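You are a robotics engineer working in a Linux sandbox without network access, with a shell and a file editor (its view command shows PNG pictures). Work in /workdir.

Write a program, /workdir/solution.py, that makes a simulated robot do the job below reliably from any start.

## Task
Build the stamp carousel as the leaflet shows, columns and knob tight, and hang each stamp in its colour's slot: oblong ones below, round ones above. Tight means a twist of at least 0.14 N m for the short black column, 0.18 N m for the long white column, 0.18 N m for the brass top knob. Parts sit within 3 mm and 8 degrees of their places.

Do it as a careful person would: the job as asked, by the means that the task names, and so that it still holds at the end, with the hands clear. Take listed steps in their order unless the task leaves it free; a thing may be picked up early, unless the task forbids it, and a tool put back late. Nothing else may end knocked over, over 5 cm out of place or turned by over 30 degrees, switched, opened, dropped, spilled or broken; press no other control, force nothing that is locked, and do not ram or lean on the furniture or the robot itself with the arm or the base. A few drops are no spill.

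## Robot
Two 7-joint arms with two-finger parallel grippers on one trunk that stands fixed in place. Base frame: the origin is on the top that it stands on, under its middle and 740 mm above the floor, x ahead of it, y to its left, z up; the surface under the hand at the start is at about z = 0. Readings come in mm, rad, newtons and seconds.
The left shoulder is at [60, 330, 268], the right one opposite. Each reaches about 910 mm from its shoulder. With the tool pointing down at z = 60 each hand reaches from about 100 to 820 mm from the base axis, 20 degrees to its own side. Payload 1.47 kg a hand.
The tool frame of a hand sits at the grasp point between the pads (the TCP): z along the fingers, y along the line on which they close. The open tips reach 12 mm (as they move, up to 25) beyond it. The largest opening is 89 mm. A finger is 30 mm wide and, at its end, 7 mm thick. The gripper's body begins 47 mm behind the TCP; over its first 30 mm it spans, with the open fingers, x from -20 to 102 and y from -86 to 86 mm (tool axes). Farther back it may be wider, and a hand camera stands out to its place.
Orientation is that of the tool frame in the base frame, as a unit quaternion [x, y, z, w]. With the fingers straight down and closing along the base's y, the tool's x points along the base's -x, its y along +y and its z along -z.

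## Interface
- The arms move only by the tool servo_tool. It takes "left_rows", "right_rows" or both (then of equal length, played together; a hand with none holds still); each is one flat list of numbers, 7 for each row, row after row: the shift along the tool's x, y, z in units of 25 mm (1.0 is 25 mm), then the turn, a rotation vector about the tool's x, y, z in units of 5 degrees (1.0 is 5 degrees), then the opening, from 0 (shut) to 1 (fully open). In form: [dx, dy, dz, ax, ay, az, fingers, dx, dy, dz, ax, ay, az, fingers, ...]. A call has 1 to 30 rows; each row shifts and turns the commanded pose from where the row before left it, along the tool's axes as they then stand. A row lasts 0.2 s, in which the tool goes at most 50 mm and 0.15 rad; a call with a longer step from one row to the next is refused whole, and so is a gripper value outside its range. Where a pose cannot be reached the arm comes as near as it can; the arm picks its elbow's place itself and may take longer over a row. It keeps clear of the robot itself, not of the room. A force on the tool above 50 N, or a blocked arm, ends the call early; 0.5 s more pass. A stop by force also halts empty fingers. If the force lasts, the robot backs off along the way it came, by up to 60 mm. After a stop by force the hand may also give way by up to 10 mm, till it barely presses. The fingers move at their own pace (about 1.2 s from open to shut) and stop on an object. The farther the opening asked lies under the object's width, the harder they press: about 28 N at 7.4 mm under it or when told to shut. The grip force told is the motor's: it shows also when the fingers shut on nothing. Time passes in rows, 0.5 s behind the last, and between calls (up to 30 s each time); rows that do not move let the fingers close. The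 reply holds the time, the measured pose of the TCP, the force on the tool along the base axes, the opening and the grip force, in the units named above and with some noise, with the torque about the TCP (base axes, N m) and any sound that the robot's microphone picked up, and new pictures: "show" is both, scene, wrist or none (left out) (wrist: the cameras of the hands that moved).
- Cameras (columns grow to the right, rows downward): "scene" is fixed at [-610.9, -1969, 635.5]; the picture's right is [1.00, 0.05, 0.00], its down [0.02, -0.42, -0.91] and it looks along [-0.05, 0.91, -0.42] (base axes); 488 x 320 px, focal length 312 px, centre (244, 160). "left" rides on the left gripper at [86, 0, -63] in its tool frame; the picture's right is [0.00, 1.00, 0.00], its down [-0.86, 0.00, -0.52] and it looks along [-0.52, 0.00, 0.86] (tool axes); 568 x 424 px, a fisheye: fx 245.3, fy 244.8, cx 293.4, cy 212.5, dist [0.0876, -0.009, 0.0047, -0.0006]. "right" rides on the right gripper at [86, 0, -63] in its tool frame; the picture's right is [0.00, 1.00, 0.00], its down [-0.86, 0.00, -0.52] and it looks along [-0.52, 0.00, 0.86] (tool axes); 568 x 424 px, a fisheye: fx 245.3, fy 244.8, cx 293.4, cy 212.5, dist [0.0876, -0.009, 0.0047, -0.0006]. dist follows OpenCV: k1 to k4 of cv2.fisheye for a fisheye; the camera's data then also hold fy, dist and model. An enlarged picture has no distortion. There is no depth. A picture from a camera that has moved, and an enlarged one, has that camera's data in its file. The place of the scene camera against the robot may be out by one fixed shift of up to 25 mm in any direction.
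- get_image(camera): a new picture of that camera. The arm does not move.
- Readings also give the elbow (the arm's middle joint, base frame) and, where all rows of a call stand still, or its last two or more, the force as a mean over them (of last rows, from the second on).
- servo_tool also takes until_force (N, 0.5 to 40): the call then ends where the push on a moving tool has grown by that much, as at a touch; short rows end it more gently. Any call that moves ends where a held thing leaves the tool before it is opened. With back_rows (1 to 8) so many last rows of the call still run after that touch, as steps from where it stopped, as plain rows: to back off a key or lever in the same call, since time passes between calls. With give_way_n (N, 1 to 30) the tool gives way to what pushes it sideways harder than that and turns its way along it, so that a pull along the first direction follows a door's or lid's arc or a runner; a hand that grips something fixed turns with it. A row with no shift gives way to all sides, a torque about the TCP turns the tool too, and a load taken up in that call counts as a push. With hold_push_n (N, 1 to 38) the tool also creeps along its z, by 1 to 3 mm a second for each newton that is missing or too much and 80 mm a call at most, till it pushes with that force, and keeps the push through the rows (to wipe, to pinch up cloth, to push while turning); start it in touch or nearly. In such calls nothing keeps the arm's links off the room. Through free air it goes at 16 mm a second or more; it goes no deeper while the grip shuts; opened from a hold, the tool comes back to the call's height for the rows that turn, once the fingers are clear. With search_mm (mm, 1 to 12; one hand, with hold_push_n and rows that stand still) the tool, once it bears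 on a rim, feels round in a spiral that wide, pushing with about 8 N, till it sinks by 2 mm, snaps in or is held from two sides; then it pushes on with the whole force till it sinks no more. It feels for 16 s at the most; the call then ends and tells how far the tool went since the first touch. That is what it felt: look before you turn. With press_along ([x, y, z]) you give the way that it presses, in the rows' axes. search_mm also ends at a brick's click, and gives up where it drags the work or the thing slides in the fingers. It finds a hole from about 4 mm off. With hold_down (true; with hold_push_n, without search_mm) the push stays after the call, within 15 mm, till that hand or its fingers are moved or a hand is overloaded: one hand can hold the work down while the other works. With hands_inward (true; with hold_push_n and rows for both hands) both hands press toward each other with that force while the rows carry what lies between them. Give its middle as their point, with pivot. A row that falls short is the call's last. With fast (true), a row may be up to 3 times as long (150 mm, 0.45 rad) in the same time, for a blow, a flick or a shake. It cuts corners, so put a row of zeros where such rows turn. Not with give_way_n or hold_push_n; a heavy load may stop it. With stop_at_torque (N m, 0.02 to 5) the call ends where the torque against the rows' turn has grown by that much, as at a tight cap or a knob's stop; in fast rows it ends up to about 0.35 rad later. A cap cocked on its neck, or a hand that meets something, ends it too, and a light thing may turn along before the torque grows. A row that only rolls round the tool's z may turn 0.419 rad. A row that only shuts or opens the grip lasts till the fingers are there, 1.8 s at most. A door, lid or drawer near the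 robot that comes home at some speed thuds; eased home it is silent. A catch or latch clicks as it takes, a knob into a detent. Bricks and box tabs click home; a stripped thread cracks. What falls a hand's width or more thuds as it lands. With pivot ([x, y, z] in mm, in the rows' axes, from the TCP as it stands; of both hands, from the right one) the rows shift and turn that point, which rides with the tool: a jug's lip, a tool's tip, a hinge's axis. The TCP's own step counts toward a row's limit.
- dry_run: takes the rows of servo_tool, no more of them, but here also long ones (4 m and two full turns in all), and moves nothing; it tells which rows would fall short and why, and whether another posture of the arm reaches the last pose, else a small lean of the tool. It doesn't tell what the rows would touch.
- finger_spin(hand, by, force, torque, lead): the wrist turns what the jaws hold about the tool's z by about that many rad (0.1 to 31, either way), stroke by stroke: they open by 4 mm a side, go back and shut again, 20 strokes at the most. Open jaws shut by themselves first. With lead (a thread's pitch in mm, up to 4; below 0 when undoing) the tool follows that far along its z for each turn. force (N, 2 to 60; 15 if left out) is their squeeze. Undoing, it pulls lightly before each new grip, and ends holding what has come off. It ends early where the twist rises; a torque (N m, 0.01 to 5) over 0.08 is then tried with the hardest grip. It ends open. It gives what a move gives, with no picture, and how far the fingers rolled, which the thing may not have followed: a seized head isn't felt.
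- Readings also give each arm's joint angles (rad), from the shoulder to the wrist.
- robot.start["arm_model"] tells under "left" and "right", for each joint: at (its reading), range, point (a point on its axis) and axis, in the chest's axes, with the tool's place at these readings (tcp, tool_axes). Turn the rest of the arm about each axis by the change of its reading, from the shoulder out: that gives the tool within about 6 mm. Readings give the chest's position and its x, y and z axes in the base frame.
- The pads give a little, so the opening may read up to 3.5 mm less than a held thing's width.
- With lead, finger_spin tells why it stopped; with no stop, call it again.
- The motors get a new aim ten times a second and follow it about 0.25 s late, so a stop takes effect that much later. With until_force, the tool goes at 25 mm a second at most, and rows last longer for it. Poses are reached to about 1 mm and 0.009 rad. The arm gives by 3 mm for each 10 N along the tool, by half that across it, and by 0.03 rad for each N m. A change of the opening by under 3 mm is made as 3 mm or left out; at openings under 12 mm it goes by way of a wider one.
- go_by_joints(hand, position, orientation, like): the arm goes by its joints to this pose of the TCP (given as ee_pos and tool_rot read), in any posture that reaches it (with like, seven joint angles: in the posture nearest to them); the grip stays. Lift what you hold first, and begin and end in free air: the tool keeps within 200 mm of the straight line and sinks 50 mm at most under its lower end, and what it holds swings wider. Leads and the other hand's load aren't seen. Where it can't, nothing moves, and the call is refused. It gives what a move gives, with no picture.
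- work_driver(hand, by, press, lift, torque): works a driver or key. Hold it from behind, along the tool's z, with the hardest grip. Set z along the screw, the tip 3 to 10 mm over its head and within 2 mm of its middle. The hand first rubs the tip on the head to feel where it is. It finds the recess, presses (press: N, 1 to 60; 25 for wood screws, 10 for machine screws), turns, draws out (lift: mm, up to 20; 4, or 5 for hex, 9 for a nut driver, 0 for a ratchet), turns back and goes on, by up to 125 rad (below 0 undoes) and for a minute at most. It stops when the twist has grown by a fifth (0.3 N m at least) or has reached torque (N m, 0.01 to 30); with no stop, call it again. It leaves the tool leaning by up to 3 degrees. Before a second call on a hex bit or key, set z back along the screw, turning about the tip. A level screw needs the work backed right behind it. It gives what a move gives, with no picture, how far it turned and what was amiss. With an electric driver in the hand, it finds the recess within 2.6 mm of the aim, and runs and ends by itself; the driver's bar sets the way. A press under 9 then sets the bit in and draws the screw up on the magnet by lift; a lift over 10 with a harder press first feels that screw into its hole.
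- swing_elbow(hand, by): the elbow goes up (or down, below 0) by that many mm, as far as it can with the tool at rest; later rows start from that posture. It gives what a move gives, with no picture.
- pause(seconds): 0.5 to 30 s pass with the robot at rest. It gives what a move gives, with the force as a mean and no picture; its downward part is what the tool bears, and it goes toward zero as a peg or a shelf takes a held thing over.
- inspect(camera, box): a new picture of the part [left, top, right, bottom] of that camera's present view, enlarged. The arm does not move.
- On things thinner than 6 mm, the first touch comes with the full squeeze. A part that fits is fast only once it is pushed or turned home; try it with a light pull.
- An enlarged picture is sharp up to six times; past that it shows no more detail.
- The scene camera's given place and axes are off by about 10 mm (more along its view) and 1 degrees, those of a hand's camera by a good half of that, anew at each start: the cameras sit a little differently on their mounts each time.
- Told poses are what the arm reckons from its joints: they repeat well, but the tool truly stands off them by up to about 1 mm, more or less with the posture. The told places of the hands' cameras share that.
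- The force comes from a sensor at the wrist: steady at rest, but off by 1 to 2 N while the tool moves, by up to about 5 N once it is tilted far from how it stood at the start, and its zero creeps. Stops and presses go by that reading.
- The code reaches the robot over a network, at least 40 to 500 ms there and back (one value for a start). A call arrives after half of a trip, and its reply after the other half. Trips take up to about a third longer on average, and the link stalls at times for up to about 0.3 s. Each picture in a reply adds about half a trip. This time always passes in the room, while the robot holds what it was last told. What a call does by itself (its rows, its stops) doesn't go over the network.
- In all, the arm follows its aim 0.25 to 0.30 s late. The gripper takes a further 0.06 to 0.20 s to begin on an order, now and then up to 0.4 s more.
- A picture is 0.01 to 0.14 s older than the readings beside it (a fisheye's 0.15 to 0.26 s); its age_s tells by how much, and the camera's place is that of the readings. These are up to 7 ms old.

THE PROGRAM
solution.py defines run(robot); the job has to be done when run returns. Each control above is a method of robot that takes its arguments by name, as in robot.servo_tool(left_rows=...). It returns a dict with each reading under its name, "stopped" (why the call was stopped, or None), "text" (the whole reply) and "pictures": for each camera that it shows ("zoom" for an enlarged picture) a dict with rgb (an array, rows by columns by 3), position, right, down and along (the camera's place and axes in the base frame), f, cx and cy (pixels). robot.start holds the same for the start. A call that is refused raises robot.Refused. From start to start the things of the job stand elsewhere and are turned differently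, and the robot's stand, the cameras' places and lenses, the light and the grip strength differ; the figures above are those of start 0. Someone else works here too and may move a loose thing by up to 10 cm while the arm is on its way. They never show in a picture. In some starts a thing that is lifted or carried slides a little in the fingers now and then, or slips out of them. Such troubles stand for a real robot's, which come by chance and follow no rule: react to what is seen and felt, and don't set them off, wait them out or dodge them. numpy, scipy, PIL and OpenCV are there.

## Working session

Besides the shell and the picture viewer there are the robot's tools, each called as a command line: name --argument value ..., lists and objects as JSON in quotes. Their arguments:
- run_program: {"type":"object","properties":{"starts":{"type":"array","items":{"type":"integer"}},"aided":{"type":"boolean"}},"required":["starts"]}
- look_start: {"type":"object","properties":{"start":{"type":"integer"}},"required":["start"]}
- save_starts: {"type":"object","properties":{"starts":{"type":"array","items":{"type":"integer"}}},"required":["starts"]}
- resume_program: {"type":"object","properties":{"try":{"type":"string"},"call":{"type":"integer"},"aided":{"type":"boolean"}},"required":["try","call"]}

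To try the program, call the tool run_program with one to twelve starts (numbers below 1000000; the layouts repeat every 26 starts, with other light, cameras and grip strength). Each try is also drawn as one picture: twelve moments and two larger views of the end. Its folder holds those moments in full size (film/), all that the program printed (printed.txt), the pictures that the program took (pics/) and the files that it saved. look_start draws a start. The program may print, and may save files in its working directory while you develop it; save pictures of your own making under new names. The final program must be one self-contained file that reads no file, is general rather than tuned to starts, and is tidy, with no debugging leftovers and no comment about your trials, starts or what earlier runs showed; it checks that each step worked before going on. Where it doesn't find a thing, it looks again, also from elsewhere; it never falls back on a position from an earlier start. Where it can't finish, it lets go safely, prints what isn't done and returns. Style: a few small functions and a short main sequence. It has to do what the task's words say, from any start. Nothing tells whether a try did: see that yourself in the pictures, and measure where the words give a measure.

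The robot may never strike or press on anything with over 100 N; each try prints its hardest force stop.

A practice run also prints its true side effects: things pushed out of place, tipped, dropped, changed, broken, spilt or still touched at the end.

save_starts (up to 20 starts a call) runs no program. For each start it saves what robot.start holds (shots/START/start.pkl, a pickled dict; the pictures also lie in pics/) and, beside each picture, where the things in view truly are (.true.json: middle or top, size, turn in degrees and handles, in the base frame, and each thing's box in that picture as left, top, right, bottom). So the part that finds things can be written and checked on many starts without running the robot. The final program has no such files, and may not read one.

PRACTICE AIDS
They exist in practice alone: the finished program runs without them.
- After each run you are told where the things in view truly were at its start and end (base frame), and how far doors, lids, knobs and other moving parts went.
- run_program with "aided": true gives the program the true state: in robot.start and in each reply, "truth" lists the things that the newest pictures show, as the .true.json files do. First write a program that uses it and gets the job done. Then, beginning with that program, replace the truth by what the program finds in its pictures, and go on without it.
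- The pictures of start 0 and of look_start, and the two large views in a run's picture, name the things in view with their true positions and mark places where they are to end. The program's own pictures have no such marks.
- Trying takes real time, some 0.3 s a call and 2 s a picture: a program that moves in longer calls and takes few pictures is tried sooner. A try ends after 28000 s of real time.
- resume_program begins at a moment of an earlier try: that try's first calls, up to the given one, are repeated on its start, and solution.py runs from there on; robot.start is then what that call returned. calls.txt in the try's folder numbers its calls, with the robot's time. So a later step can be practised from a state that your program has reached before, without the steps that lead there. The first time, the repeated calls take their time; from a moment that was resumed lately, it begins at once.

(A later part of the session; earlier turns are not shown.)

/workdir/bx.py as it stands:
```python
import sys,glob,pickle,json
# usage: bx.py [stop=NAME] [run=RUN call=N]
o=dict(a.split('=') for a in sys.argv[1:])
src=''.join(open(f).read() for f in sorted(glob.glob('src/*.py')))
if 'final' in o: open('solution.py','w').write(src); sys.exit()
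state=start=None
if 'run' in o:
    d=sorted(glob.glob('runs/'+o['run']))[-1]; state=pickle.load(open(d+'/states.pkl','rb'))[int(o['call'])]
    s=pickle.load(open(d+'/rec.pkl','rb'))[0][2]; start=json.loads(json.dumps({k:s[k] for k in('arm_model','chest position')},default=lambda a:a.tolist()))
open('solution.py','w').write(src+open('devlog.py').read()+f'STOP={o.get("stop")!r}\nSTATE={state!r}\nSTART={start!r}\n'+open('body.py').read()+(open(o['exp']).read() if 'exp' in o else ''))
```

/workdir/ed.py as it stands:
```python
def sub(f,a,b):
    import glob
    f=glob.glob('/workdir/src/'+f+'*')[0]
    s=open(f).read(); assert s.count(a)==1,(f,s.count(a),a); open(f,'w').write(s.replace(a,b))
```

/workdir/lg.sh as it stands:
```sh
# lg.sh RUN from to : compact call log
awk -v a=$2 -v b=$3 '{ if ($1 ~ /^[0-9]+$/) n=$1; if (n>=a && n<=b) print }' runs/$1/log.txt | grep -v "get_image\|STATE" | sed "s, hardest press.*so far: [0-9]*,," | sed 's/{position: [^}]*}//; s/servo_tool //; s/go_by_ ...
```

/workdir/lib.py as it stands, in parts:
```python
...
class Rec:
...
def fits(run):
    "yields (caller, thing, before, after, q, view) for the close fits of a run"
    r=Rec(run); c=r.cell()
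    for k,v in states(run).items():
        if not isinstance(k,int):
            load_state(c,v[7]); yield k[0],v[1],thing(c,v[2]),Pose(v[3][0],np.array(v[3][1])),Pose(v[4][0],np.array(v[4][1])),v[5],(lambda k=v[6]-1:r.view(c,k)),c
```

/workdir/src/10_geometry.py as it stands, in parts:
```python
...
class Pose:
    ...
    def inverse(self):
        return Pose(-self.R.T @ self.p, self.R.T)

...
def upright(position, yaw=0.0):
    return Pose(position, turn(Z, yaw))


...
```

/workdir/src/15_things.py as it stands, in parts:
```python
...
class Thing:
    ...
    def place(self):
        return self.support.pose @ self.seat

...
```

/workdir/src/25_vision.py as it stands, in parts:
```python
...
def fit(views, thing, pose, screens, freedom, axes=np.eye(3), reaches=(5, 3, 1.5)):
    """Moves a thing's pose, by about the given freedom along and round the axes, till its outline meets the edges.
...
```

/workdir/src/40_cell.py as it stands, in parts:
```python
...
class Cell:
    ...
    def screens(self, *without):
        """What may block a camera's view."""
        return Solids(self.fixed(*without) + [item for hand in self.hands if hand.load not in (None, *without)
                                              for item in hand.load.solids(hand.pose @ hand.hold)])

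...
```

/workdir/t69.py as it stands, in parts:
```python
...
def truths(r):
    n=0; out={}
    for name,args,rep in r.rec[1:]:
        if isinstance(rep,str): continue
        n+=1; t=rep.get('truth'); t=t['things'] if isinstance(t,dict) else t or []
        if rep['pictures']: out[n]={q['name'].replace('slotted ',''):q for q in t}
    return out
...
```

resume_program --try "042_start70" --call 671 --aided true

```text
start 70: the program ran to its end; ended at 1625 s after 51 calls; force stops 0; side effects: none; picture: runs/045_start70/film.png
truly, at the start (base frame, mm): large slotted disc middle [285.0, 471.0, 8.0], turned -97.0 degrees; red oblong stamp middle [242.0, 9.0, 33.0], turned -3.0 degrees; orange oblong stamp middle [295.0, 289.0, 33.0], turned 3.0 degrees; yellow oblong stamp middle [368.0, -212.0, 33.0], turned 36.0 degrees; green oblong stamp middle [360.0, -73.0, 33.0], turned -139.0 degrees; teal oblong stamp middle [280.0, -197.0, 33.0], turned 77.0 degrees; blue oblong stamp middle [461.0, 244.0, 33.0], turned -49.0 degrees; purple oblong stamp middle [434.0, 107.0, 33.0], turned 25.0 degrees; black oblong stamp middle [423.0, 46.0, 33.0], turned 6.0 degrees; small slotted disc middle [565.0, 512.0, 8.0], turned 95.0 degrees; red round stamp middle [197.0, -261.0, 33.0], turned 62.0 degrees; white round stamp middle [334.0, 22.0, 33.0], turned -28.0 degrees; green round stamp middle [156.0, -37.0, 33.0], turned -176.0 degrees; yellow round stamp middle [253.0, -299.0, 33.0], turned -116.0 degrees; blue round stamp middle [536.0, -221.0, 33.0], turned -45.0 degrees; black round stamp middle [481.0, 45.0, 33.0], turned 17.0 degrees
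truly, at the end (base frame, mm): large slotted disc middle [317.0, 161.0, 94.0], turned -90.0 degrees; red oblong stamp middle [317.0, 87.0, 79.0], turned 0.0 degrees; orange oblong stamp middle [369.0, 109.0, 79.0], turned 46.0 degrees; yellow oblong stamp middle [391.0, 161.0, 79.0], turned 90.0 degrees; green oblong stamp middle [369.0, 213.0, 79.0], turned 135.0 degrees; teal oblong stamp middle [317.0, 236.0, 79.0], turned 180.0 degrees; blue oblong stamp middle [265.0, 214.0, 79.0], turned -134.0 degrees; purple oblong stamp middle [243.0, 161.0, 79.0], turned -91.0 degrees; black oblong stamp middle [263.0, 109.0, 79.0], turned -46.0 degrees; small slotted disc middle [317.0, 160.0, 184.0], turned -85.0 degrees; red round stamp middle [321.0, 111.0, 169.0], turned 54.0 degrees; white round stamp middle [361.0, 140.0, 169.0], turned 11.0 degrees; green round stamp middle [358.0, 188.0, 169.0], turned 164.0 degrees; yellow round stamp middle [313.0, 210.0, 169.0], turned 88.0 degrees; blue round stamp middle [272.0, 182.0, 169.0], turned -56.0 degrees; black round stamp middle [275.0, 133.0, 169.0], turned -110.0 degrees
[51] The carousel is built and all stamps hang in their slots.
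```

```bash
cd /workdir; cat > t73.py <<'E'
from t69 import *
for d in sorted(sum((glob.glob('runs/'+a) for a in sys.argv[1:]),[])):
    r=Rec(d[5:]); T=truths(r); last={}; first={}
    for n in sorted(T):
        last.update(T[n])
        for k,q in T[n].items():
            if 'disc' in k and abs(q['centre'][2]-(94 if 'large' in k else 184))<1.1: first.setdefault(k,[]).append(q['yaw'])
    if 'small disc' in first: print(d[5:],'large',first['large disc'][2],'->',last['large disc']['yaw'],'small',first['small disc'][min(2,len(first['small disc'])-1)],'->',last['small disc']['yaw'])
E
python3 t73.py '03[3-9]*' '04[0-2]*'; python3 bx.py
```

```text
033_start34 large -88.0 -> -88.0 small -84.0 -> -92.0
033_start35 large -88.0 -> -88.0 small -86.0 -> -96.0
034_start26 large -90.0 -> -92.0 small -81.0 -> -88.0
034_start36 large -90.0 -> -90.0 small -76.0 -> -76.0
034_start39 large -89.0 -> -89.0 small -83.0 -> -92.0
040_start28 large -89.0 -> -90.0 small -83.0 -> -93.0
040_start29 large -89.0 -> -92.0 small -83.0 -> -88.0
040_start38 large -89.0 -> -89.0 small -82.0 -> -92.0
040_start41 large -90.0 -> -90.0 small -83.0 -> -91.0
041_start42 large -89.0 -> -92.0 small -84.0 -> -94.0
041_start43 large -89.0 -> -90.0 small -82.0 -> -88.0
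041_start45 large -89.0 -> -93.0 small -85.0 -> -94.0
041_start46 large -89.0 -> -90.0 small -83.0 -> -92.0
041_start48 large -90.0 -> -90.0 small -83.0 -> -88.0
041_start49 large -89.0 -> -90.0 small -84.0 -> -92.0
041_start50 large -90.0 -> -90.0 small -81.0 -> -92.0
042_start52 large -90.0 -> -90.0 small -83.0 -> -92.0
042_start56 large -90.0 -> -91.0 small -84.0 -> -87.0
042_start57 large -90.0 -> -88.0 small -80.0 -> -85.0
042_start66 large -90.0 -> -90.0 small -83.0 -> -91.0
042_start70 large -89.0 -> -90.0 small -83.0 -> -85.0
042_start75 large -90.0 -> -91.0 small -84.0 -> -93.0
042_start77 large -90.0 -> -90.0 small -83.0 -> -89.0
042_start79 large -90.0 -> -90.0 small -84.0 -> -91.0
```

run_program --starts '[83,80,81,84,85,86]' --aided true

```text
start 83: the program ran to its end; ended at 2467 s after 1059 calls; force stops 0; side effects: none; picture: runs/046_start83/film.png
truly, at the start (base frame, mm): large slotted disc middle [1.0, 523.0, 8.0], turned 69.0 degrees; red oblong stamp middle [150.0, -271.0, 33.0], turned -6.0 degrees; orange oblong stamp middle [222.0, -110.0, 33.0], turned 150.0 degrees; yellow oblong stamp middle [230.0, -226.0, 33.0], turned -119.0 degrees; green oblong stamp middle [125.0, -178.0, 33.0], turned -130.0 degrees; teal oblong stamp middle [305.0, 91.0, 33.0], turned -69.0 degrees; blue oblong stamp middle [-32.0, -118.0, 33.0], turned -39.0 degrees; purple oblong stamp middle [45.0, 165.0, 33.0], turned -81.0 degrees; black oblong stamp middle [277.0, -56.0, 33.0], turned -176.0 degrees; small slotted disc middle [330.0, 519.0, 8.0], turned -44.0 degrees; red round stamp middle [106.0, 45.0, 33.0], turned -15.0 degrees; white round stamp middle [358.0, -163.0, 33.0], turned -59.0 degrees; green round stamp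 middle [286.0, -331.0, 33.0], turned 168.0 degrees; yellow round stamp middle [217.0, -8.0, 33.0], turned -126.0 degrees; blue round stamp middle [168.0, -45.0, 33.0], turned -95.0 degrees; black round stamp middle [105.0, -96.0, 33.0], turned 45.0 degrees
truly, at the end (base frame, mm): large slotted disc middle [183.0, 138.0, 94.0], turned -90.0 degrees; red oblong stamp middle [182.0, 64.0, 79.0], turned 1.0 degrees; orange oblong stamp middle [235.0, 85.0, 79.0], turned 45.0 degrees; yellow oblong stamp middle [257.0, 136.0, 79.0], turned 91.0 degrees; green oblong stamp middle [237.0, 189.0, 79.0], turned 134.0 degrees; teal oblong stamp middle [184.0, 212.0, 79.0], turned 180.0 degrees; blue oblong stamp middle [131.0, 190.0, 79.0], turned -136.0 degrees; purple oblong stamp middle [109.0, 138.0, 79.0], turned -90.0 degrees; black oblong stamp middle [130.0, 87.0, 79.0], turned -49.0 degrees; small slotted disc middle [182.0, 138.0, 184.0], turned -92.0 degrees; red round stamp middle [182.0, 88.0, 169.0], turned -27.0 degrees; white round stamp middle [225.0, 112.0, 169.0], turned -105.0 degrees; green round stamp middle [226.0, 161.0, 169.0], turned -58.0 degrees; yellow round stamp middle [184.0, 186.0, 169.0], turned 41.0 degrees; blue round stamp middle [141.0, 164.0, 169.0], turned 125.0 degrees; black round stamp middle [139.0, 114.0, 169.0], turned 145.0 degrees
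[273] Trying again: the long white column is not where it was.
[559] Trying again: the teal oblong stamp slipped out of the fingers.
[587] Trying again: the teal oblong stamp is not where it was.
[611] Trying again: the teal oblong stamp is not where it was.
[698] Trying again: the blue oblong stamp does not seem to sit right.
[746] Trying again: the purple oblong stamp does not seem to sit right.
[1028] Trying again: there is no free way for the right arm.
[1058] The carousel is built and all stamps hang in their slots.

start 80: the program ran to its end; ended at 1597 s after 736 calls; force stops 0; side effects: none; picture: runs/046_start80/film.png
truly, at the start (base frame, mm): large slotted disc middle [246.0, 487.0, 8.0], turned 48.0 degrees; red oblong stamp middle [318.0, -78.0, 33.0], turned -65.0 degrees; orange oblong stamp middle [335.0, -217.0, 33.0], turned -99.0 degrees; yellow oblong stamp middle [255.0, -273.0, 33.0], turned -151.0 degrees; green oblong stamp middle [530.0, -235.0, 33.0], turned -168.0 degrees; teal oblong stamp middle [452.0, 221.0, 33.0], turned -163.0 degrees; blue oblong stamp middle [194.0, 122.0, 33.0], turned 129.0 degrees; purple oblong stamp middle [195.0, -148.0, 33.0], turned -62.0 degrees; black oblong stamp middle [325.0, -310.0, 33.0], turned -14.0 degrees; small slotted disc middle [562.0, 519.0, 8.0], turned 109.0 degrees; red round stamp middle [412.0, -175.0, 33.0], turned 90.0 degrees; white round stamp middle [167.0, -214.0, 33.0], turned -1.0 degrees; green round stamp middle [390.0, -76.0, 33.0], turned -156.0 degrees; yellow round stamp middle [205.0, -332.0, 33.0], turned 126.0 degrees; blue round stamp middle [434.0, 51.0, 33.0], turned 86.0 degrees; black round stamp middle [156.0, -409.0, 33.0],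 turned 68.0 degrees
truly, at the end (base frame, mm): large slotted disc middle [318.0, 113.0, 94.0], turned -90.0 degrees; red oblong stamp middle [319.0, 38.0, 79.0], turned 1.0 degrees; orange oblong stamp middle [371.0, 61.0, 79.0], turned 44.0 degrees; yellow oblong stamp middle [392.0, 114.0, 79.0], turned 90.0 degrees; green oblong stamp middle [370.0, 166.0, 79.0], turned 136.0 degrees; teal oblong stamp middle [318.0, 188.0, 79.0], turned -180.0 degrees; blue oblong stamp middle [265.0, 166.0, 79.0], turned -135.0 degrees; purple oblong stamp middle [243.0, 112.0, 79.0], turned -91.0 degrees; black oblong stamp middle [265.0, 61.0, 79.0], turned -45.0 degrees; small slotted disc middle [317.0, 113.0, 184.0], turned -91.0 degrees; red round stamp middle [317.0, 64.0, 169.0], turned -25.0 degrees; white round stamp middle [360.0, 89.0, 169.0], turned -109.0 degrees; green round stamp middle [359.0, 138.0, 169.0], turned -147.0 degrees; yellow round stamp middle [318.0, 163.0, 169.0], turned -82.0 degrees; blue round stamp middle [275.0, 139.0, 169.0], turned 167.0 degrees; black round stamp middle [273.0, 90.0, 169.0], turned 32.0 degrees
truly, parts that move: first tall cupboard door turns from 0 (shut) to 90 (open) degrees: 0 at the start, 0 to 0 on the way, 0 at the end
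[693] Trying again: the black round stamp does not seem to sit right.
[736] The carousel is built and all stamps hang in their slots.

start 81: the program ran to its end; ended at 1457 s after 699 calls; force stops 0; side effects: none; picture: runs/046_start81/film.png
truly, at the start (base frame, mm): large slotted disc middle [280.0, 373.0, 8.0], turned 74.0 degrees; red oblong stamp middle [361.0, -93.0, 33.0], turned -75.0 degrees; orange oblong stamp middle [268.0, -167.0, 33.0], turned 162.0 degrees; yellow oblong stamp middle [319.0, -413.0, 33.0], turned 85.0 degrees; green oblong stamp middle [340.0, -312.0, 33.0], turned 104.0 degrees; teal oblong stamp middle [493.0, 59.0, 33.0], turned 85.0 degrees; blue oblong stamp middle [442.0, 8.0, 33.0], turned -5.0 degrees; purple oblong stamp middle [112.0, -54.0, 33.0], turned 121.0 degrees; black oblong stamp middle [363.0, -209.0, 33.0], turned -56.0 degrees; small slotted disc middle [482.0, 594.0, 8.0], turned -73.0 degrees; red round stamp middle [458.0, -341.0, 33.0], turned -102.0 degrees; white round stamp middle [504.0, -135.0, 33.0], turned -171.0 degrees; green round stamp middle [295.0, -102.0, 33.0], turned -175.0 degrees; yellow round stamp middle [295.0, -21.0, 33.0], turned -68.0 degrees; blue round stamp middle [163.0, 152.0, 33.0], turned -87.0 degrees; black round stamp middle [118.0, 84.0, 33.0], turned 179.0 degrees
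truly, at the end (base frame, mm): large slotted disc middle [317.0, 111.0, 94.0], turned -90.0 degrees; red oblong stamp middle [318.0, 37.0, 79.0], turned 1.0 degrees; orange oblong stamp middle [370.0, 59.0, 79.0], turned 45.0 degrees; yellow oblong stamp middle [392.0, 112.0, 79.0], turned 90.0 degrees; green oblong stamp middle [370.0, 164.0, 79.0], turned 135.0 degrees; teal oblong stamp middle [318.0, 185.0, 79.0], turned 179.0 degrees; blue oblong stamp middle [265.0, 164.0, 79.0], turned -135.0 degrees; purple oblong stamp middle [243.0, 111.0, 79.0], turned -90.0 degrees; black oblong stamp middle [265.0, 59.0, 79.0], turned -45.0 degrees; small slotted disc middle [317.0, 112.0, 184.0], turned -91.0 degrees; red round stamp middle [316.0, 63.0, 169.0], turned 169.0 degrees; white round stamp middle [359.0, 87.0, 169.0], turned -168.0 degrees; green round stamp middle [360.0, 136.0, 169.0], turned -177.0 degrees; yellow round stamp middle [318.0, 161.0, 169.0], turned -16.0 degrees; blue round stamp middle [275.0, 138.0, 169.0], turned 29.0 degrees; black round stamp middle [273.0, 89.0, 169.0], turned 74.0 degrees
[699] The carousel is built and all stamps hang in their slots.

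start 84: the program ran to its end; ended at 1405 s after 680 calls; force stops 0; side effects: none; picture: runs/046_start84/film.png
truly, at the start (base frame, mm): large slotted disc middle [274.0, 339.0, 8.0], turned -109.0 degrees; red oblong stamp middle [385.0, -110.0, 33.0], turned -168.0 degrees; orange oblong stamp middle [426.0, -229.0, 33.0], turned -83.0 degrees; yellow oblong stamp middle [127.0, -88.0, 33.0], turned 14.0 degrees; green oblong stamp middle [368.0, -189.0, 33.0], turned 61.0 degrees; teal oblong stamp middle [469.0, -80.0, 33.0], turned -73.0 degrees; blue oblong stamp middle [314.0, -352.0, 33.0], turned -30.0 degrees; purple oblong stamp middle [195.0, -176.0, 33.0], turned -89.0 degrees; black oblong stamp middle [406.0, -313.0, 33.0], turned -95.0 degrees; small slotted disc middle [560.0, 346.0, 8.0], turned 94.0 degrees; red round stamp middle [299.0, -415.0, 33.0], turned 87.0 degrees; white round stamp middle [293.0, -296.0, 33.0], turned -9.0 degrees; green round stamp middle [497.0, -396.0, 33.0], turned -51.0 degrees; yellow round stamp middle [425.0, -386.0, 33.0], turned 41.0 degrees; blue round stamp middle [216.0, -320.0, 33.0], turned 35.0 degrees; black round stamp middle [242.0, -135.0, 33.0], turned 56.0 degrees
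truly, at the end (base frame, mm): large slotted disc middle [318.0, 11.0, 94.0], turned -89.0 degrees; red oblong stamp middle [319.0, -63.0, 79.0], turned 0.0 degrees; orange oblong stamp middle [371.0, -41.0, 79.0], turned 45.0 degrees; yellow oblong stamp middle [393.0, 12.0, 79.0], turned 90.0 degrees; green oblong stamp middle [370.0, 64.0, 79.0], turned 135.0 degrees; teal oblong stamp middle [318.0, 86.0, 79.0], turned -180.0 degrees; blue oblong stamp middle [265.0, 64.0, 79.0], turned -134.0 degrees; purple oblong stamp middle [244.0, 11.0, 79.0], turned -92.0 degrees; black oblong stamp middle [266.0, -42.0, 79.0], turned -44.0 degrees; small slotted disc middle [319.0, 12.0, 184.0], turned -90.0 degrees; red round stamp middle [319.0, -37.0, 169.0], turned 17.0 degrees; white round stamp middle [361.0, -12.0, 169.0], turned -32.0 degrees; green round stamp middle [361.0, 37.0, 169.0], turned 1.0 degrees; yellow round stamp middle [319.0, 61.0, 169.0], turned 152.0 degrees; blue round stamp middle [275.0, 36.0, 169.0], turned -82.0 degrees; black round stamp middle [276.0, -13.0, 169.0], turned -140.0 degrees
truly, parts that move: first tall cupboard door turns from 0 (shut) to 90 (open) degrees: 0 at the start, 0 to 0 on the way, 0 at the end
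[125] Trying again: the long white column slipped out of the fingers.
[680] The carousel is built and all stamps hang in their slots.

start 85: the program ran to its end; ended at 1575 s after 682 calls; force stops 0; side effects: none; picture: runs/046_start85/film.png
truly, at the start (base frame, mm): large slotted disc middle [257.0, 354.0, 8.0], turned 84.0 degrees; red oblong stamp middle [430.0, -187.0, 33.0], turned -13.0 degrees; orange oblong stamp middle [194.0, 87.0, 33.0], turned 25.0 degrees; yellow oblong stamp middle [246.0, -180.0, 33.0], turned -168.0 degrees; green oblong stamp middle [167.0, -26.0, 33.0], turned 60.0 degrees; teal oblong stamp middle [407.0, -381.0, 33.0], turned 60.0 degrees; blue oblong stamp middle [122.0, -171.0, 33.0], turned -80.0 degrees; purple oblong stamp middle [213.0, -99.0, 33.0], turned -13.0 degrees; black oblong stamp middle [421.0, -468.0, 33.0], turned -19.0 degrees; small slotted disc middle [535.0, 352.0, 8.0], turned -98.0 degrees; red round stamp middle [340.0, -368.0, 33.0], turned 26.0 degrees; white round stamp middle [192.0, -433.0, 33.0], turned -32.0 degrees; green round stamp middle [268.0, -273.0, 33.0], turned 70.0 degrees; yellow round stamp middle [468.0, -72.0, 33.0], turned -145.0 degrees; blue round stamp middle [199.0, -255.0, 33.0], turned -146.0 degrees; black round stamp middle [429.0, -319.0, 33.0], turned 55.0 degrees
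truly, at the end (base frame, mm): large slotted disc middle [317.0, 13.0, 94.0], turned -90.0 degrees; red oblong stamp middle [317.0, -62.0, 79.0], turned 0.0 degrees; orange oblong stamp middle [370.0, -40.0, 79.0], turned 44.0 degrees; yellow oblong stamp middle [392.0, 13.0, 79.0], turned 90.0 degrees; green oblong stamp middle [369.0, 66.0, 79.0], turned 135.0 degrees; teal oblong stamp middle [317.0, 87.0, 79.0], turned -179.0 degrees; blue oblong stamp middle [264.0, 64.0, 79.0], turned -134.0 degrees; purple oblong stamp middle [244.0, 12.0, 79.0], turned -90.0 degrees; black oblong stamp middle [266.0, -40.0, 79.0], turned -46.0 degrees; small slotted disc middle [318.0, 12.0, 184.0], turned -91.0 degrees; red round stamp middle [318.0, -37.0, 169.0], turned -57.0 degrees; white round stamp middle [361.0, -12.0, 169.0], turned -160.0 degrees; green round stamp middle [362.0, 36.0, 169.0], turned -176.0 degrees; yellow round stamp middle [319.0, 61.0, 169.0], turned -73.0 degrees; blue round stamp middle [276.0, 38.0, 169.0], turned -55.0 degrees; black round stamp middle [275.0, -11.0, 169.0], turned -112.0 degrees
truly, parts that move: first tall cupboard door turns from 0 (shut) to 90 (open) degrees: 0 at the start, 0 to 0 on the way, 0 at the end
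[610] Trying again: the blue round stamp does not seem to sit right.
[680] The carousel is built and all stamps hang in their slots.

start 86: the program ran to its end; ended at 1608 s after 741 calls; force stops 0; side effects: none; picture: runs/046_start86/film.png
truly, at the start (base frame, mm): large slotted disc middle [254.0, 368.0, 8.0], turned 107.0 degrees; red oblong stamp middle [363.0, -236.0, 33.0], turned 83.0 degrees; orange oblong stamp middle [439.0, 139.0, 33.0], turned -152.0 degrees; yellow oblong stamp middle [435.0, -518.0, 33.0], turned -162.0 degrees; green oblong stamp middle [251.0, -513.0, 33.0], turned 132.0 degrees; teal oblong stamp middle [196.0, -88.0, 33.0], turned -82.0 degrees; blue oblong stamp middle [180.0, -466.0, 33.0], turned -102.0 degrees; purple oblong stamp middle [408.0, -105.0, 33.0], turned 139.0 degrees; black oblong stamp middle [465.0, -307.0, 33.0], turned 5.0 degrees; small slotted disc middle [549.0, 430.0, 8.0], turned 42.0 degrees; red round stamp middle [197.0, -291.0, 33.0], turned 102.0 degrees; white round stamp middle [300.0, -230.0, 33.0], turned 7.0 degrees; green round stamp middle [279.0, -312.0, 33.0], turned 153.0 degrees; yellow round stamp middle [451.0, -182.0, 33.0], turned -120.0 degrees; blue round stamp middle [74.0, -185.0, 33.0], turned -150.0 degrees; black round stamp middle [460.0, 37.0, 33.0], turned 11.0 degrees
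truly, at the end (base frame, mm): large slotted disc middle [319.0, 12.0, 94.0], turned -94.0 degrees; red oblong stamp middle [314.0, -63.0, 79.0], turned -4.0 degrees; orange oblong stamp middle [367.0, -45.0, 79.0], turned 41.0 degrees; yellow oblong stamp middle [393.0, 7.0, 79.0], turned 90.0 degrees; green oblong stamp middle [374.0, 61.0, 79.0], turned 131.0 degrees; teal oblong stamp middle [324.0, 86.0, 79.0], turned 176.0 degrees; blue oblong stamp middle [270.0, 67.0, 79.0], turned -140.0 degrees; purple oblong stamp middle [245.0, 18.0, 79.0], turned -93.0 degrees; black oblong stamp middle [263.0, -37.0, 79.0], turned -49.0 degrees; small slotted disc middle [318.0, 12.0, 184.0], turned -96.0 degrees; red round stamp middle [314.0, -37.0, 169.0], turned 110.0 degrees; white round stamp middle [359.0, -16.0, 169.0], turned -37.0 degrees; green round stamp middle [363.0, 33.0, 169.0], turned -96.0 degrees; yellow round stamp middle [323.0, 61.0, 169.0], turned -56.0 degrees; blue round stamp middle [278.0, 42.0, 169.0], turned -121.0 degrees; black round stamp middle [273.0, -7.0, 169.0], turned -140.0 degrees
[169] Trying again: the long white column slipped out of the fingers.
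[191] Trying again: the long white column is not where it was.
[671] Trying again: the blue round stamp does not seem to sit right.
[740] The carousel is built and all stamps hang in their slots.
```

```bash
cd /workdir; grep -c leant runs/046*/log.txt; grep -h "leant\|REFUSED" runs/046*/log.txt | cut -c1-200 | head; for a in "80 686 693" "85 603 610" "86 664 671" "83 691 698" "83 739 746"; do set -- $a; echo == $1; W=150 sh lg.sh 046_start$1 $2 $3; done
```

```text
runs/046_start80/log.txt:0
runs/046_start81/log.txt:0
runs/046_start83/log.txt:0
runs/046_start84/log.txt:0
runs/046_start85/log.txt:0
runs/046_start86/log.txt:0
REFUSED go_by_joints ['left'] {'position': [238.6, -124.6, 149.3]} [1.2, -0.03, 0.0, 2.64, -0.01, -0.08, 0.01] it found no way there; nothing moved
REFUSED go_by_joints ['right'] {'position': [242.7, 92.6, 164.3]} [1.1, 0.39, 0.0, 1.69, 0.13, 1.51, -2.89] it found no way there; nothing moved
REFUSED go_by_joints ['right'] {'position': [159.7, -27.6, 193.6]} [1.24, -0.09, 0.02, 2.22, -0.0, 1.46, -0.02] it found no way there; nothing moved
REFUSED go_by_joints ['left'] {'position': [314.1, 269.8, 113.9]} [0.41, -0.51, 0.0, 2.87, -0.33, 0.88, 2.04] it found no way there; nothing moved
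== 80
686 1512.8 R {uf:4,n:15,d:[26.6,17.2,13.6],o:0} p[265.9,82.6,223.4] F[-0.4,-0.6,0.3] w21.7
687 1515.0 R {uf:2.5,n:8,d:[6.9,4.5,3.6],o:0} p[271.8,85.4,223.7] F[-1.0,-0.4,0.6] w21.7 TOUCH8
688 1516.2 R {uf:6,n:1,d:[-5.1,-0.4,8.6],o:0} p[270.8,85.2,214.3] F[-0.5,-0.5,0.4] w21.7
689 1518.1 R {uf:2.5,n:4,d:[-2.7,-0.0,5.3],o:0} p[270.7,85.5,209.6] F[-0.6,-0.8,1.1] w21.7 TOUCH4
690 1519.6 R {n:1,o:31} p[270.7,85.5,209.5] F[-0.4,-0.5,0.5] w30.8
# == check_seat black round stamp
693 1523.0 R {n:2,d:[-0.0,-0.0,-51.0],o:31} p[260.1,66.3,255.5] F[-0.3,-0.8,0.2] w30.8
# fit find_on_carousel black round stamp q0.61 d[ 0.5 -0.4 -0.2] w[ 0.2 -3.2  0. ] at[271.9  88.1 135.9]
# !! Trying again:the black round stamp does not seem to sit right.
# == back_off 
== 85
603 1442.3 R {uf:4,n:15,d:[26.7,17.3,13.4],o:0} p[267.7,39.3,223.5] F[0.1,-0.7,0.3] w22.1
604 1444.4 R {uf:2.5,n:8,d:[7.0,4.5,3.5],o:0} p[270.7,36.9,224.4] F[-0.7,-0.5,0.4] w22.1 TOUCH7
605 1445.7 R {uf:6,n:1,d:[-5.1,-0.3,8.6],o:0} p[269.9,37.2,213.3] F[0.1,-1.0,0.2] w22.1
606 1447.6 R {uf:2.5,n:4,d:[-2.7,0.0,5.3],o:0} p[269.7,37.6,209.2] F[0.1,-0.8,1.1] w22.1 TOUCH4
607 1449.0 R {n:1,o:31} p[269.7,37.6,209.1] F[0.2,-0.8,0.5] w30.7
# == check_seat blue round stamp
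610 1451.9 R {n:2,d:[-0.0,0.0,-51.0],o:31} p[246.3,37.5,255.0] F[0.4,-0.6,0.7] w30.7
# fit find_on_carousel blue round stamp q0.93 d[-0.9 -0.2 -0.2] w[ 0.8 -2.9 -0. ] at[272.5  38.1 135.9]
# !! Trying again:the blue round stamp does not seem to sit right.
# == back_off 
== 86
664 1494.1 R {uf:4,n:15,d:[26.6,17.2,13.6],o:0} p[269.5,44.6,222.9] F[-0.6,-0.1,-1.1] w21.6
665 1496.4 R {uf:2.5,n:8,d:[6.9,4.5,3.5],o:0} p[274.5,41.3,223.5] F[-1.3,0.5,-1.3] w21.6 TOUCH8
666 1497.5 R {uf:6,n:1,d:[-5.1,-0.3,8.6],o:0} p[273.5,41.4,213.0] F[-0.6,0.1,-1.3] w21.6
667 1499.1 R {uf:2.5,n:4,d:[-2.7,0.0,5.3],o:0} p[273.9,42.1,209.8] F[-1.1,-0.4,-0.4] w21.6 TOUCH4
668 1500.4 R {n:1,o:31} p[273.9,42.1,209.7] F[-0.9,0.2,-1.2] w30.9
# == check_seat blue round stamp
671 1503.0 R {n:2,d:[0.0,-0.0,-51.0],o:31} p[250.8,43.7,255.2] F[-0.6,-0.1,-0.9] w30.9
# fit find_on_carousel blue round stamp q0.93 d[ 0.2  0.2 -0.2] w[ 0.6 -2.8 -0. ] at[275.8  43.3 135.9]
# !! Trying again:the blue round stamp does not seem to sit right.
# == back_off 
== 83
691 1620.8 L {uf:4,n:13,d:[-0.0,30.5,0.0],o:0} p[124.0,190.3,133.1] F[1.2,0.5,-0.7] w22.0
692 1623.0 L {uf:2.5,n:8,d:[-0.0,9.0,0.0],o:0} p[127.6,186.9,132.8] F[0.0,1.2,-0.7] w22.0 TOUCH7
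693 1624.4 L {uf:6,n:1,d:[-4.5,-0.7,8.9],o:0} p[127.2,187.6,123.8] F[0.6,0.0,-0.8] w22.0
694 1626.3 L {uf:2.5,n:4,d:[-2.7,0.0,5.4],o:0} p[127.1,187.4,119.2] F[0.7,-0.1,0.4] w22.0 TOUCH4
695 1627.9 L {n:1,o:31} p[127.1,187.4,119.2] F[0.7,-0.4,-0.4] w30.8
# == check_seat blue oblong stamp
698 1631.5 L {n:2,d:[0.0,0.0,-51.0],o:31} p[109.6,171.2,164.5] F[0.8,-0.1,-0.9] w30.8
# fit find_on_carousel blue oblong stamp q0.92 d[ 0.3  0.6 -0.4] w[ 2.4 -1.   0. ] at[128.1 189.6  45.6]
# !! Trying again:the blue oblong stamp does not seem to sit right.
# == back_off 
== 83
739 1708.2 L {uf:4,n:13,d:[14.0,26.8,3.6],o:0} p[105.5,136.4,131.7] F[0.5,-0.2,-1.1] w21.6
740 1710.3 L {uf:2.5,n:8,d:[4.1,7.9,1.1],o:0} p[108.5,135.9,132.4] F[-0.7,-0.1,-0.7] w21.6 TOUCH6
741 1711.7 L {uf:6,n:1,d:[-2.8,-0.6,9.6],o:0} p[108.5,136.3,121.9] F[0.4,-0.1,-0.9] w21.6
742 1713.6 L {uf:2.5,n:4,d:[-1.5,0.0,5.8],o:0} p[108.1,135.4,118.2] F[0.4,0.3,0.3] w21.6 TOUCH4
743 1715.0 L {n:1,o:31} p[107.6,136.2,118.3] F[0.4,0.1,-0.5] w30.8
# == check_seat purple oblong stamp
746 1718.5 L {n:2,d:[0.0,0.0,-51.0],o:31} p[101.5,125.1,167.4] F[0.8,-0.1,-0.9] w30.8
# fit find_on_carousel purple oblong stamp q0.88 d[-0.5 -0.4 -0.4] w[ 1.  -1.5  0. ] at[108.3 136.9  45.6]
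# !! Trying again:the purple oblong stamp does not seem to sit right.
# == back_off 
```

```bash
cd /workdir; cat > t74.py <<'E'
from t69 import *
rows=[]
for d in sorted(glob.glob('runs/042*')+glob.glob('runs/046*')):
    run=d[5:]; T=truths(Rec(run)); lastn=0
    for n,caller,t,a,b,q,vf,c in fits(run):
        if caller=='find_on_carousel' and t.hangs and T:
            m=max(k for k in T if k<=n); tr=T[m].get(t.name); D=next((T[k][t.support.name] for k in sorted(T,key=lambda k:abs(k-m)) if t.support.name in T[k]),None)
            if not D or not tr or tr['tilt']>45 or n-m!=1: continue
            v=vf(); tp=upright([*D['centre'][:2],0],np.radians(D['yaw']))@t.seat; off=tp.inverse()@np.array(tr['centre'],float); I=t.place.inverse()
            p,q2=fit([v],t,a,c.screens(t),np.array([4,1.5,.5,0,0,.2]),t.place.R)
            rows.append((t.keyed,(v.eye-t.place.p)@t.place.R[:,0]>40,off[0],(I@b).p[0],((I@b)@[0,0,45])[0],(I@p).p[0],(I@a).p[0],q,q2))
R=np.array(rows,float); np.set_printoptions(precision=2)
for k in(1,0):
  for o in(1,0):
    A=R[(R[:,0]==k)&(R[:,1]==o)]; print(k,o,len(A),'mean',A[:,2:].mean(0),'sd',A[:,2:7].std(0),'max',A[:,2:7].max(0),'minq',A[:,7:].min(0))
E
python3 t74.py
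```

```text
1 1 102 mean [0.91 0.82 2.19 1.12 1.84 0.81 0.79] sd [0.55 0.52 0.64 0.52 0.87] max [2.16 2.12 3.46 2.44 4.04] minq [0.64 0.63]
1 0 12 mean [0.77 1.07 0.89 0.86 0.55 0.86 0.84] sd [0.52 1.31 0.57 0.49 0.63] max [1.67 2.73 1.92 1.73 1.52] minq [0.69 0.71]
0 1 77 mean [0.74 0.13 1.41 0.5  1.22 0.76 0.74] sd [0.52 0.56 0.58 0.47 0.81] max [2.04 1.33 2.62 1.52 3.4 ] minq [0.48 0.44]
0 0 7 mean [1.24 0.91 0.3  0.18 0.36 0.73 0.71] sd [0.34 2.47 0.68 0.44 0.62] max [1.72 3.61 1.1  0.65 1.3 ] minq [0.61 0.58]
```

```bash
cd /workdir; python3 - <<'E'
from ed import sub
sub('50','''ALONG_SLOT = np.array([4, 1.5, 0.5, 0, 0, 0])
''','')
sub('50','IN_SLOT = np.array([4, 1.5, 0.5, 0.03, 0.05, 0.2])','IN_SLOT = np.array([4, 1.5, 0.5, 0, 0, 0.2])')
sub('50','off.p[0] < 2.2 and','off.p[0] < SLOT_PLAY and')
sub('50','''# How far a pose may''','''SLOT_PLAY = 2.4  # how far short of its slot's end a stamp may hang
# How far a pose may''')
sub('70','ALONG_SLOT','IN_SLOT')
sub('70','crept > 2.4','crept > SLOT_PLAY')
E
python3 bx.py
```

```text
(no output)
```

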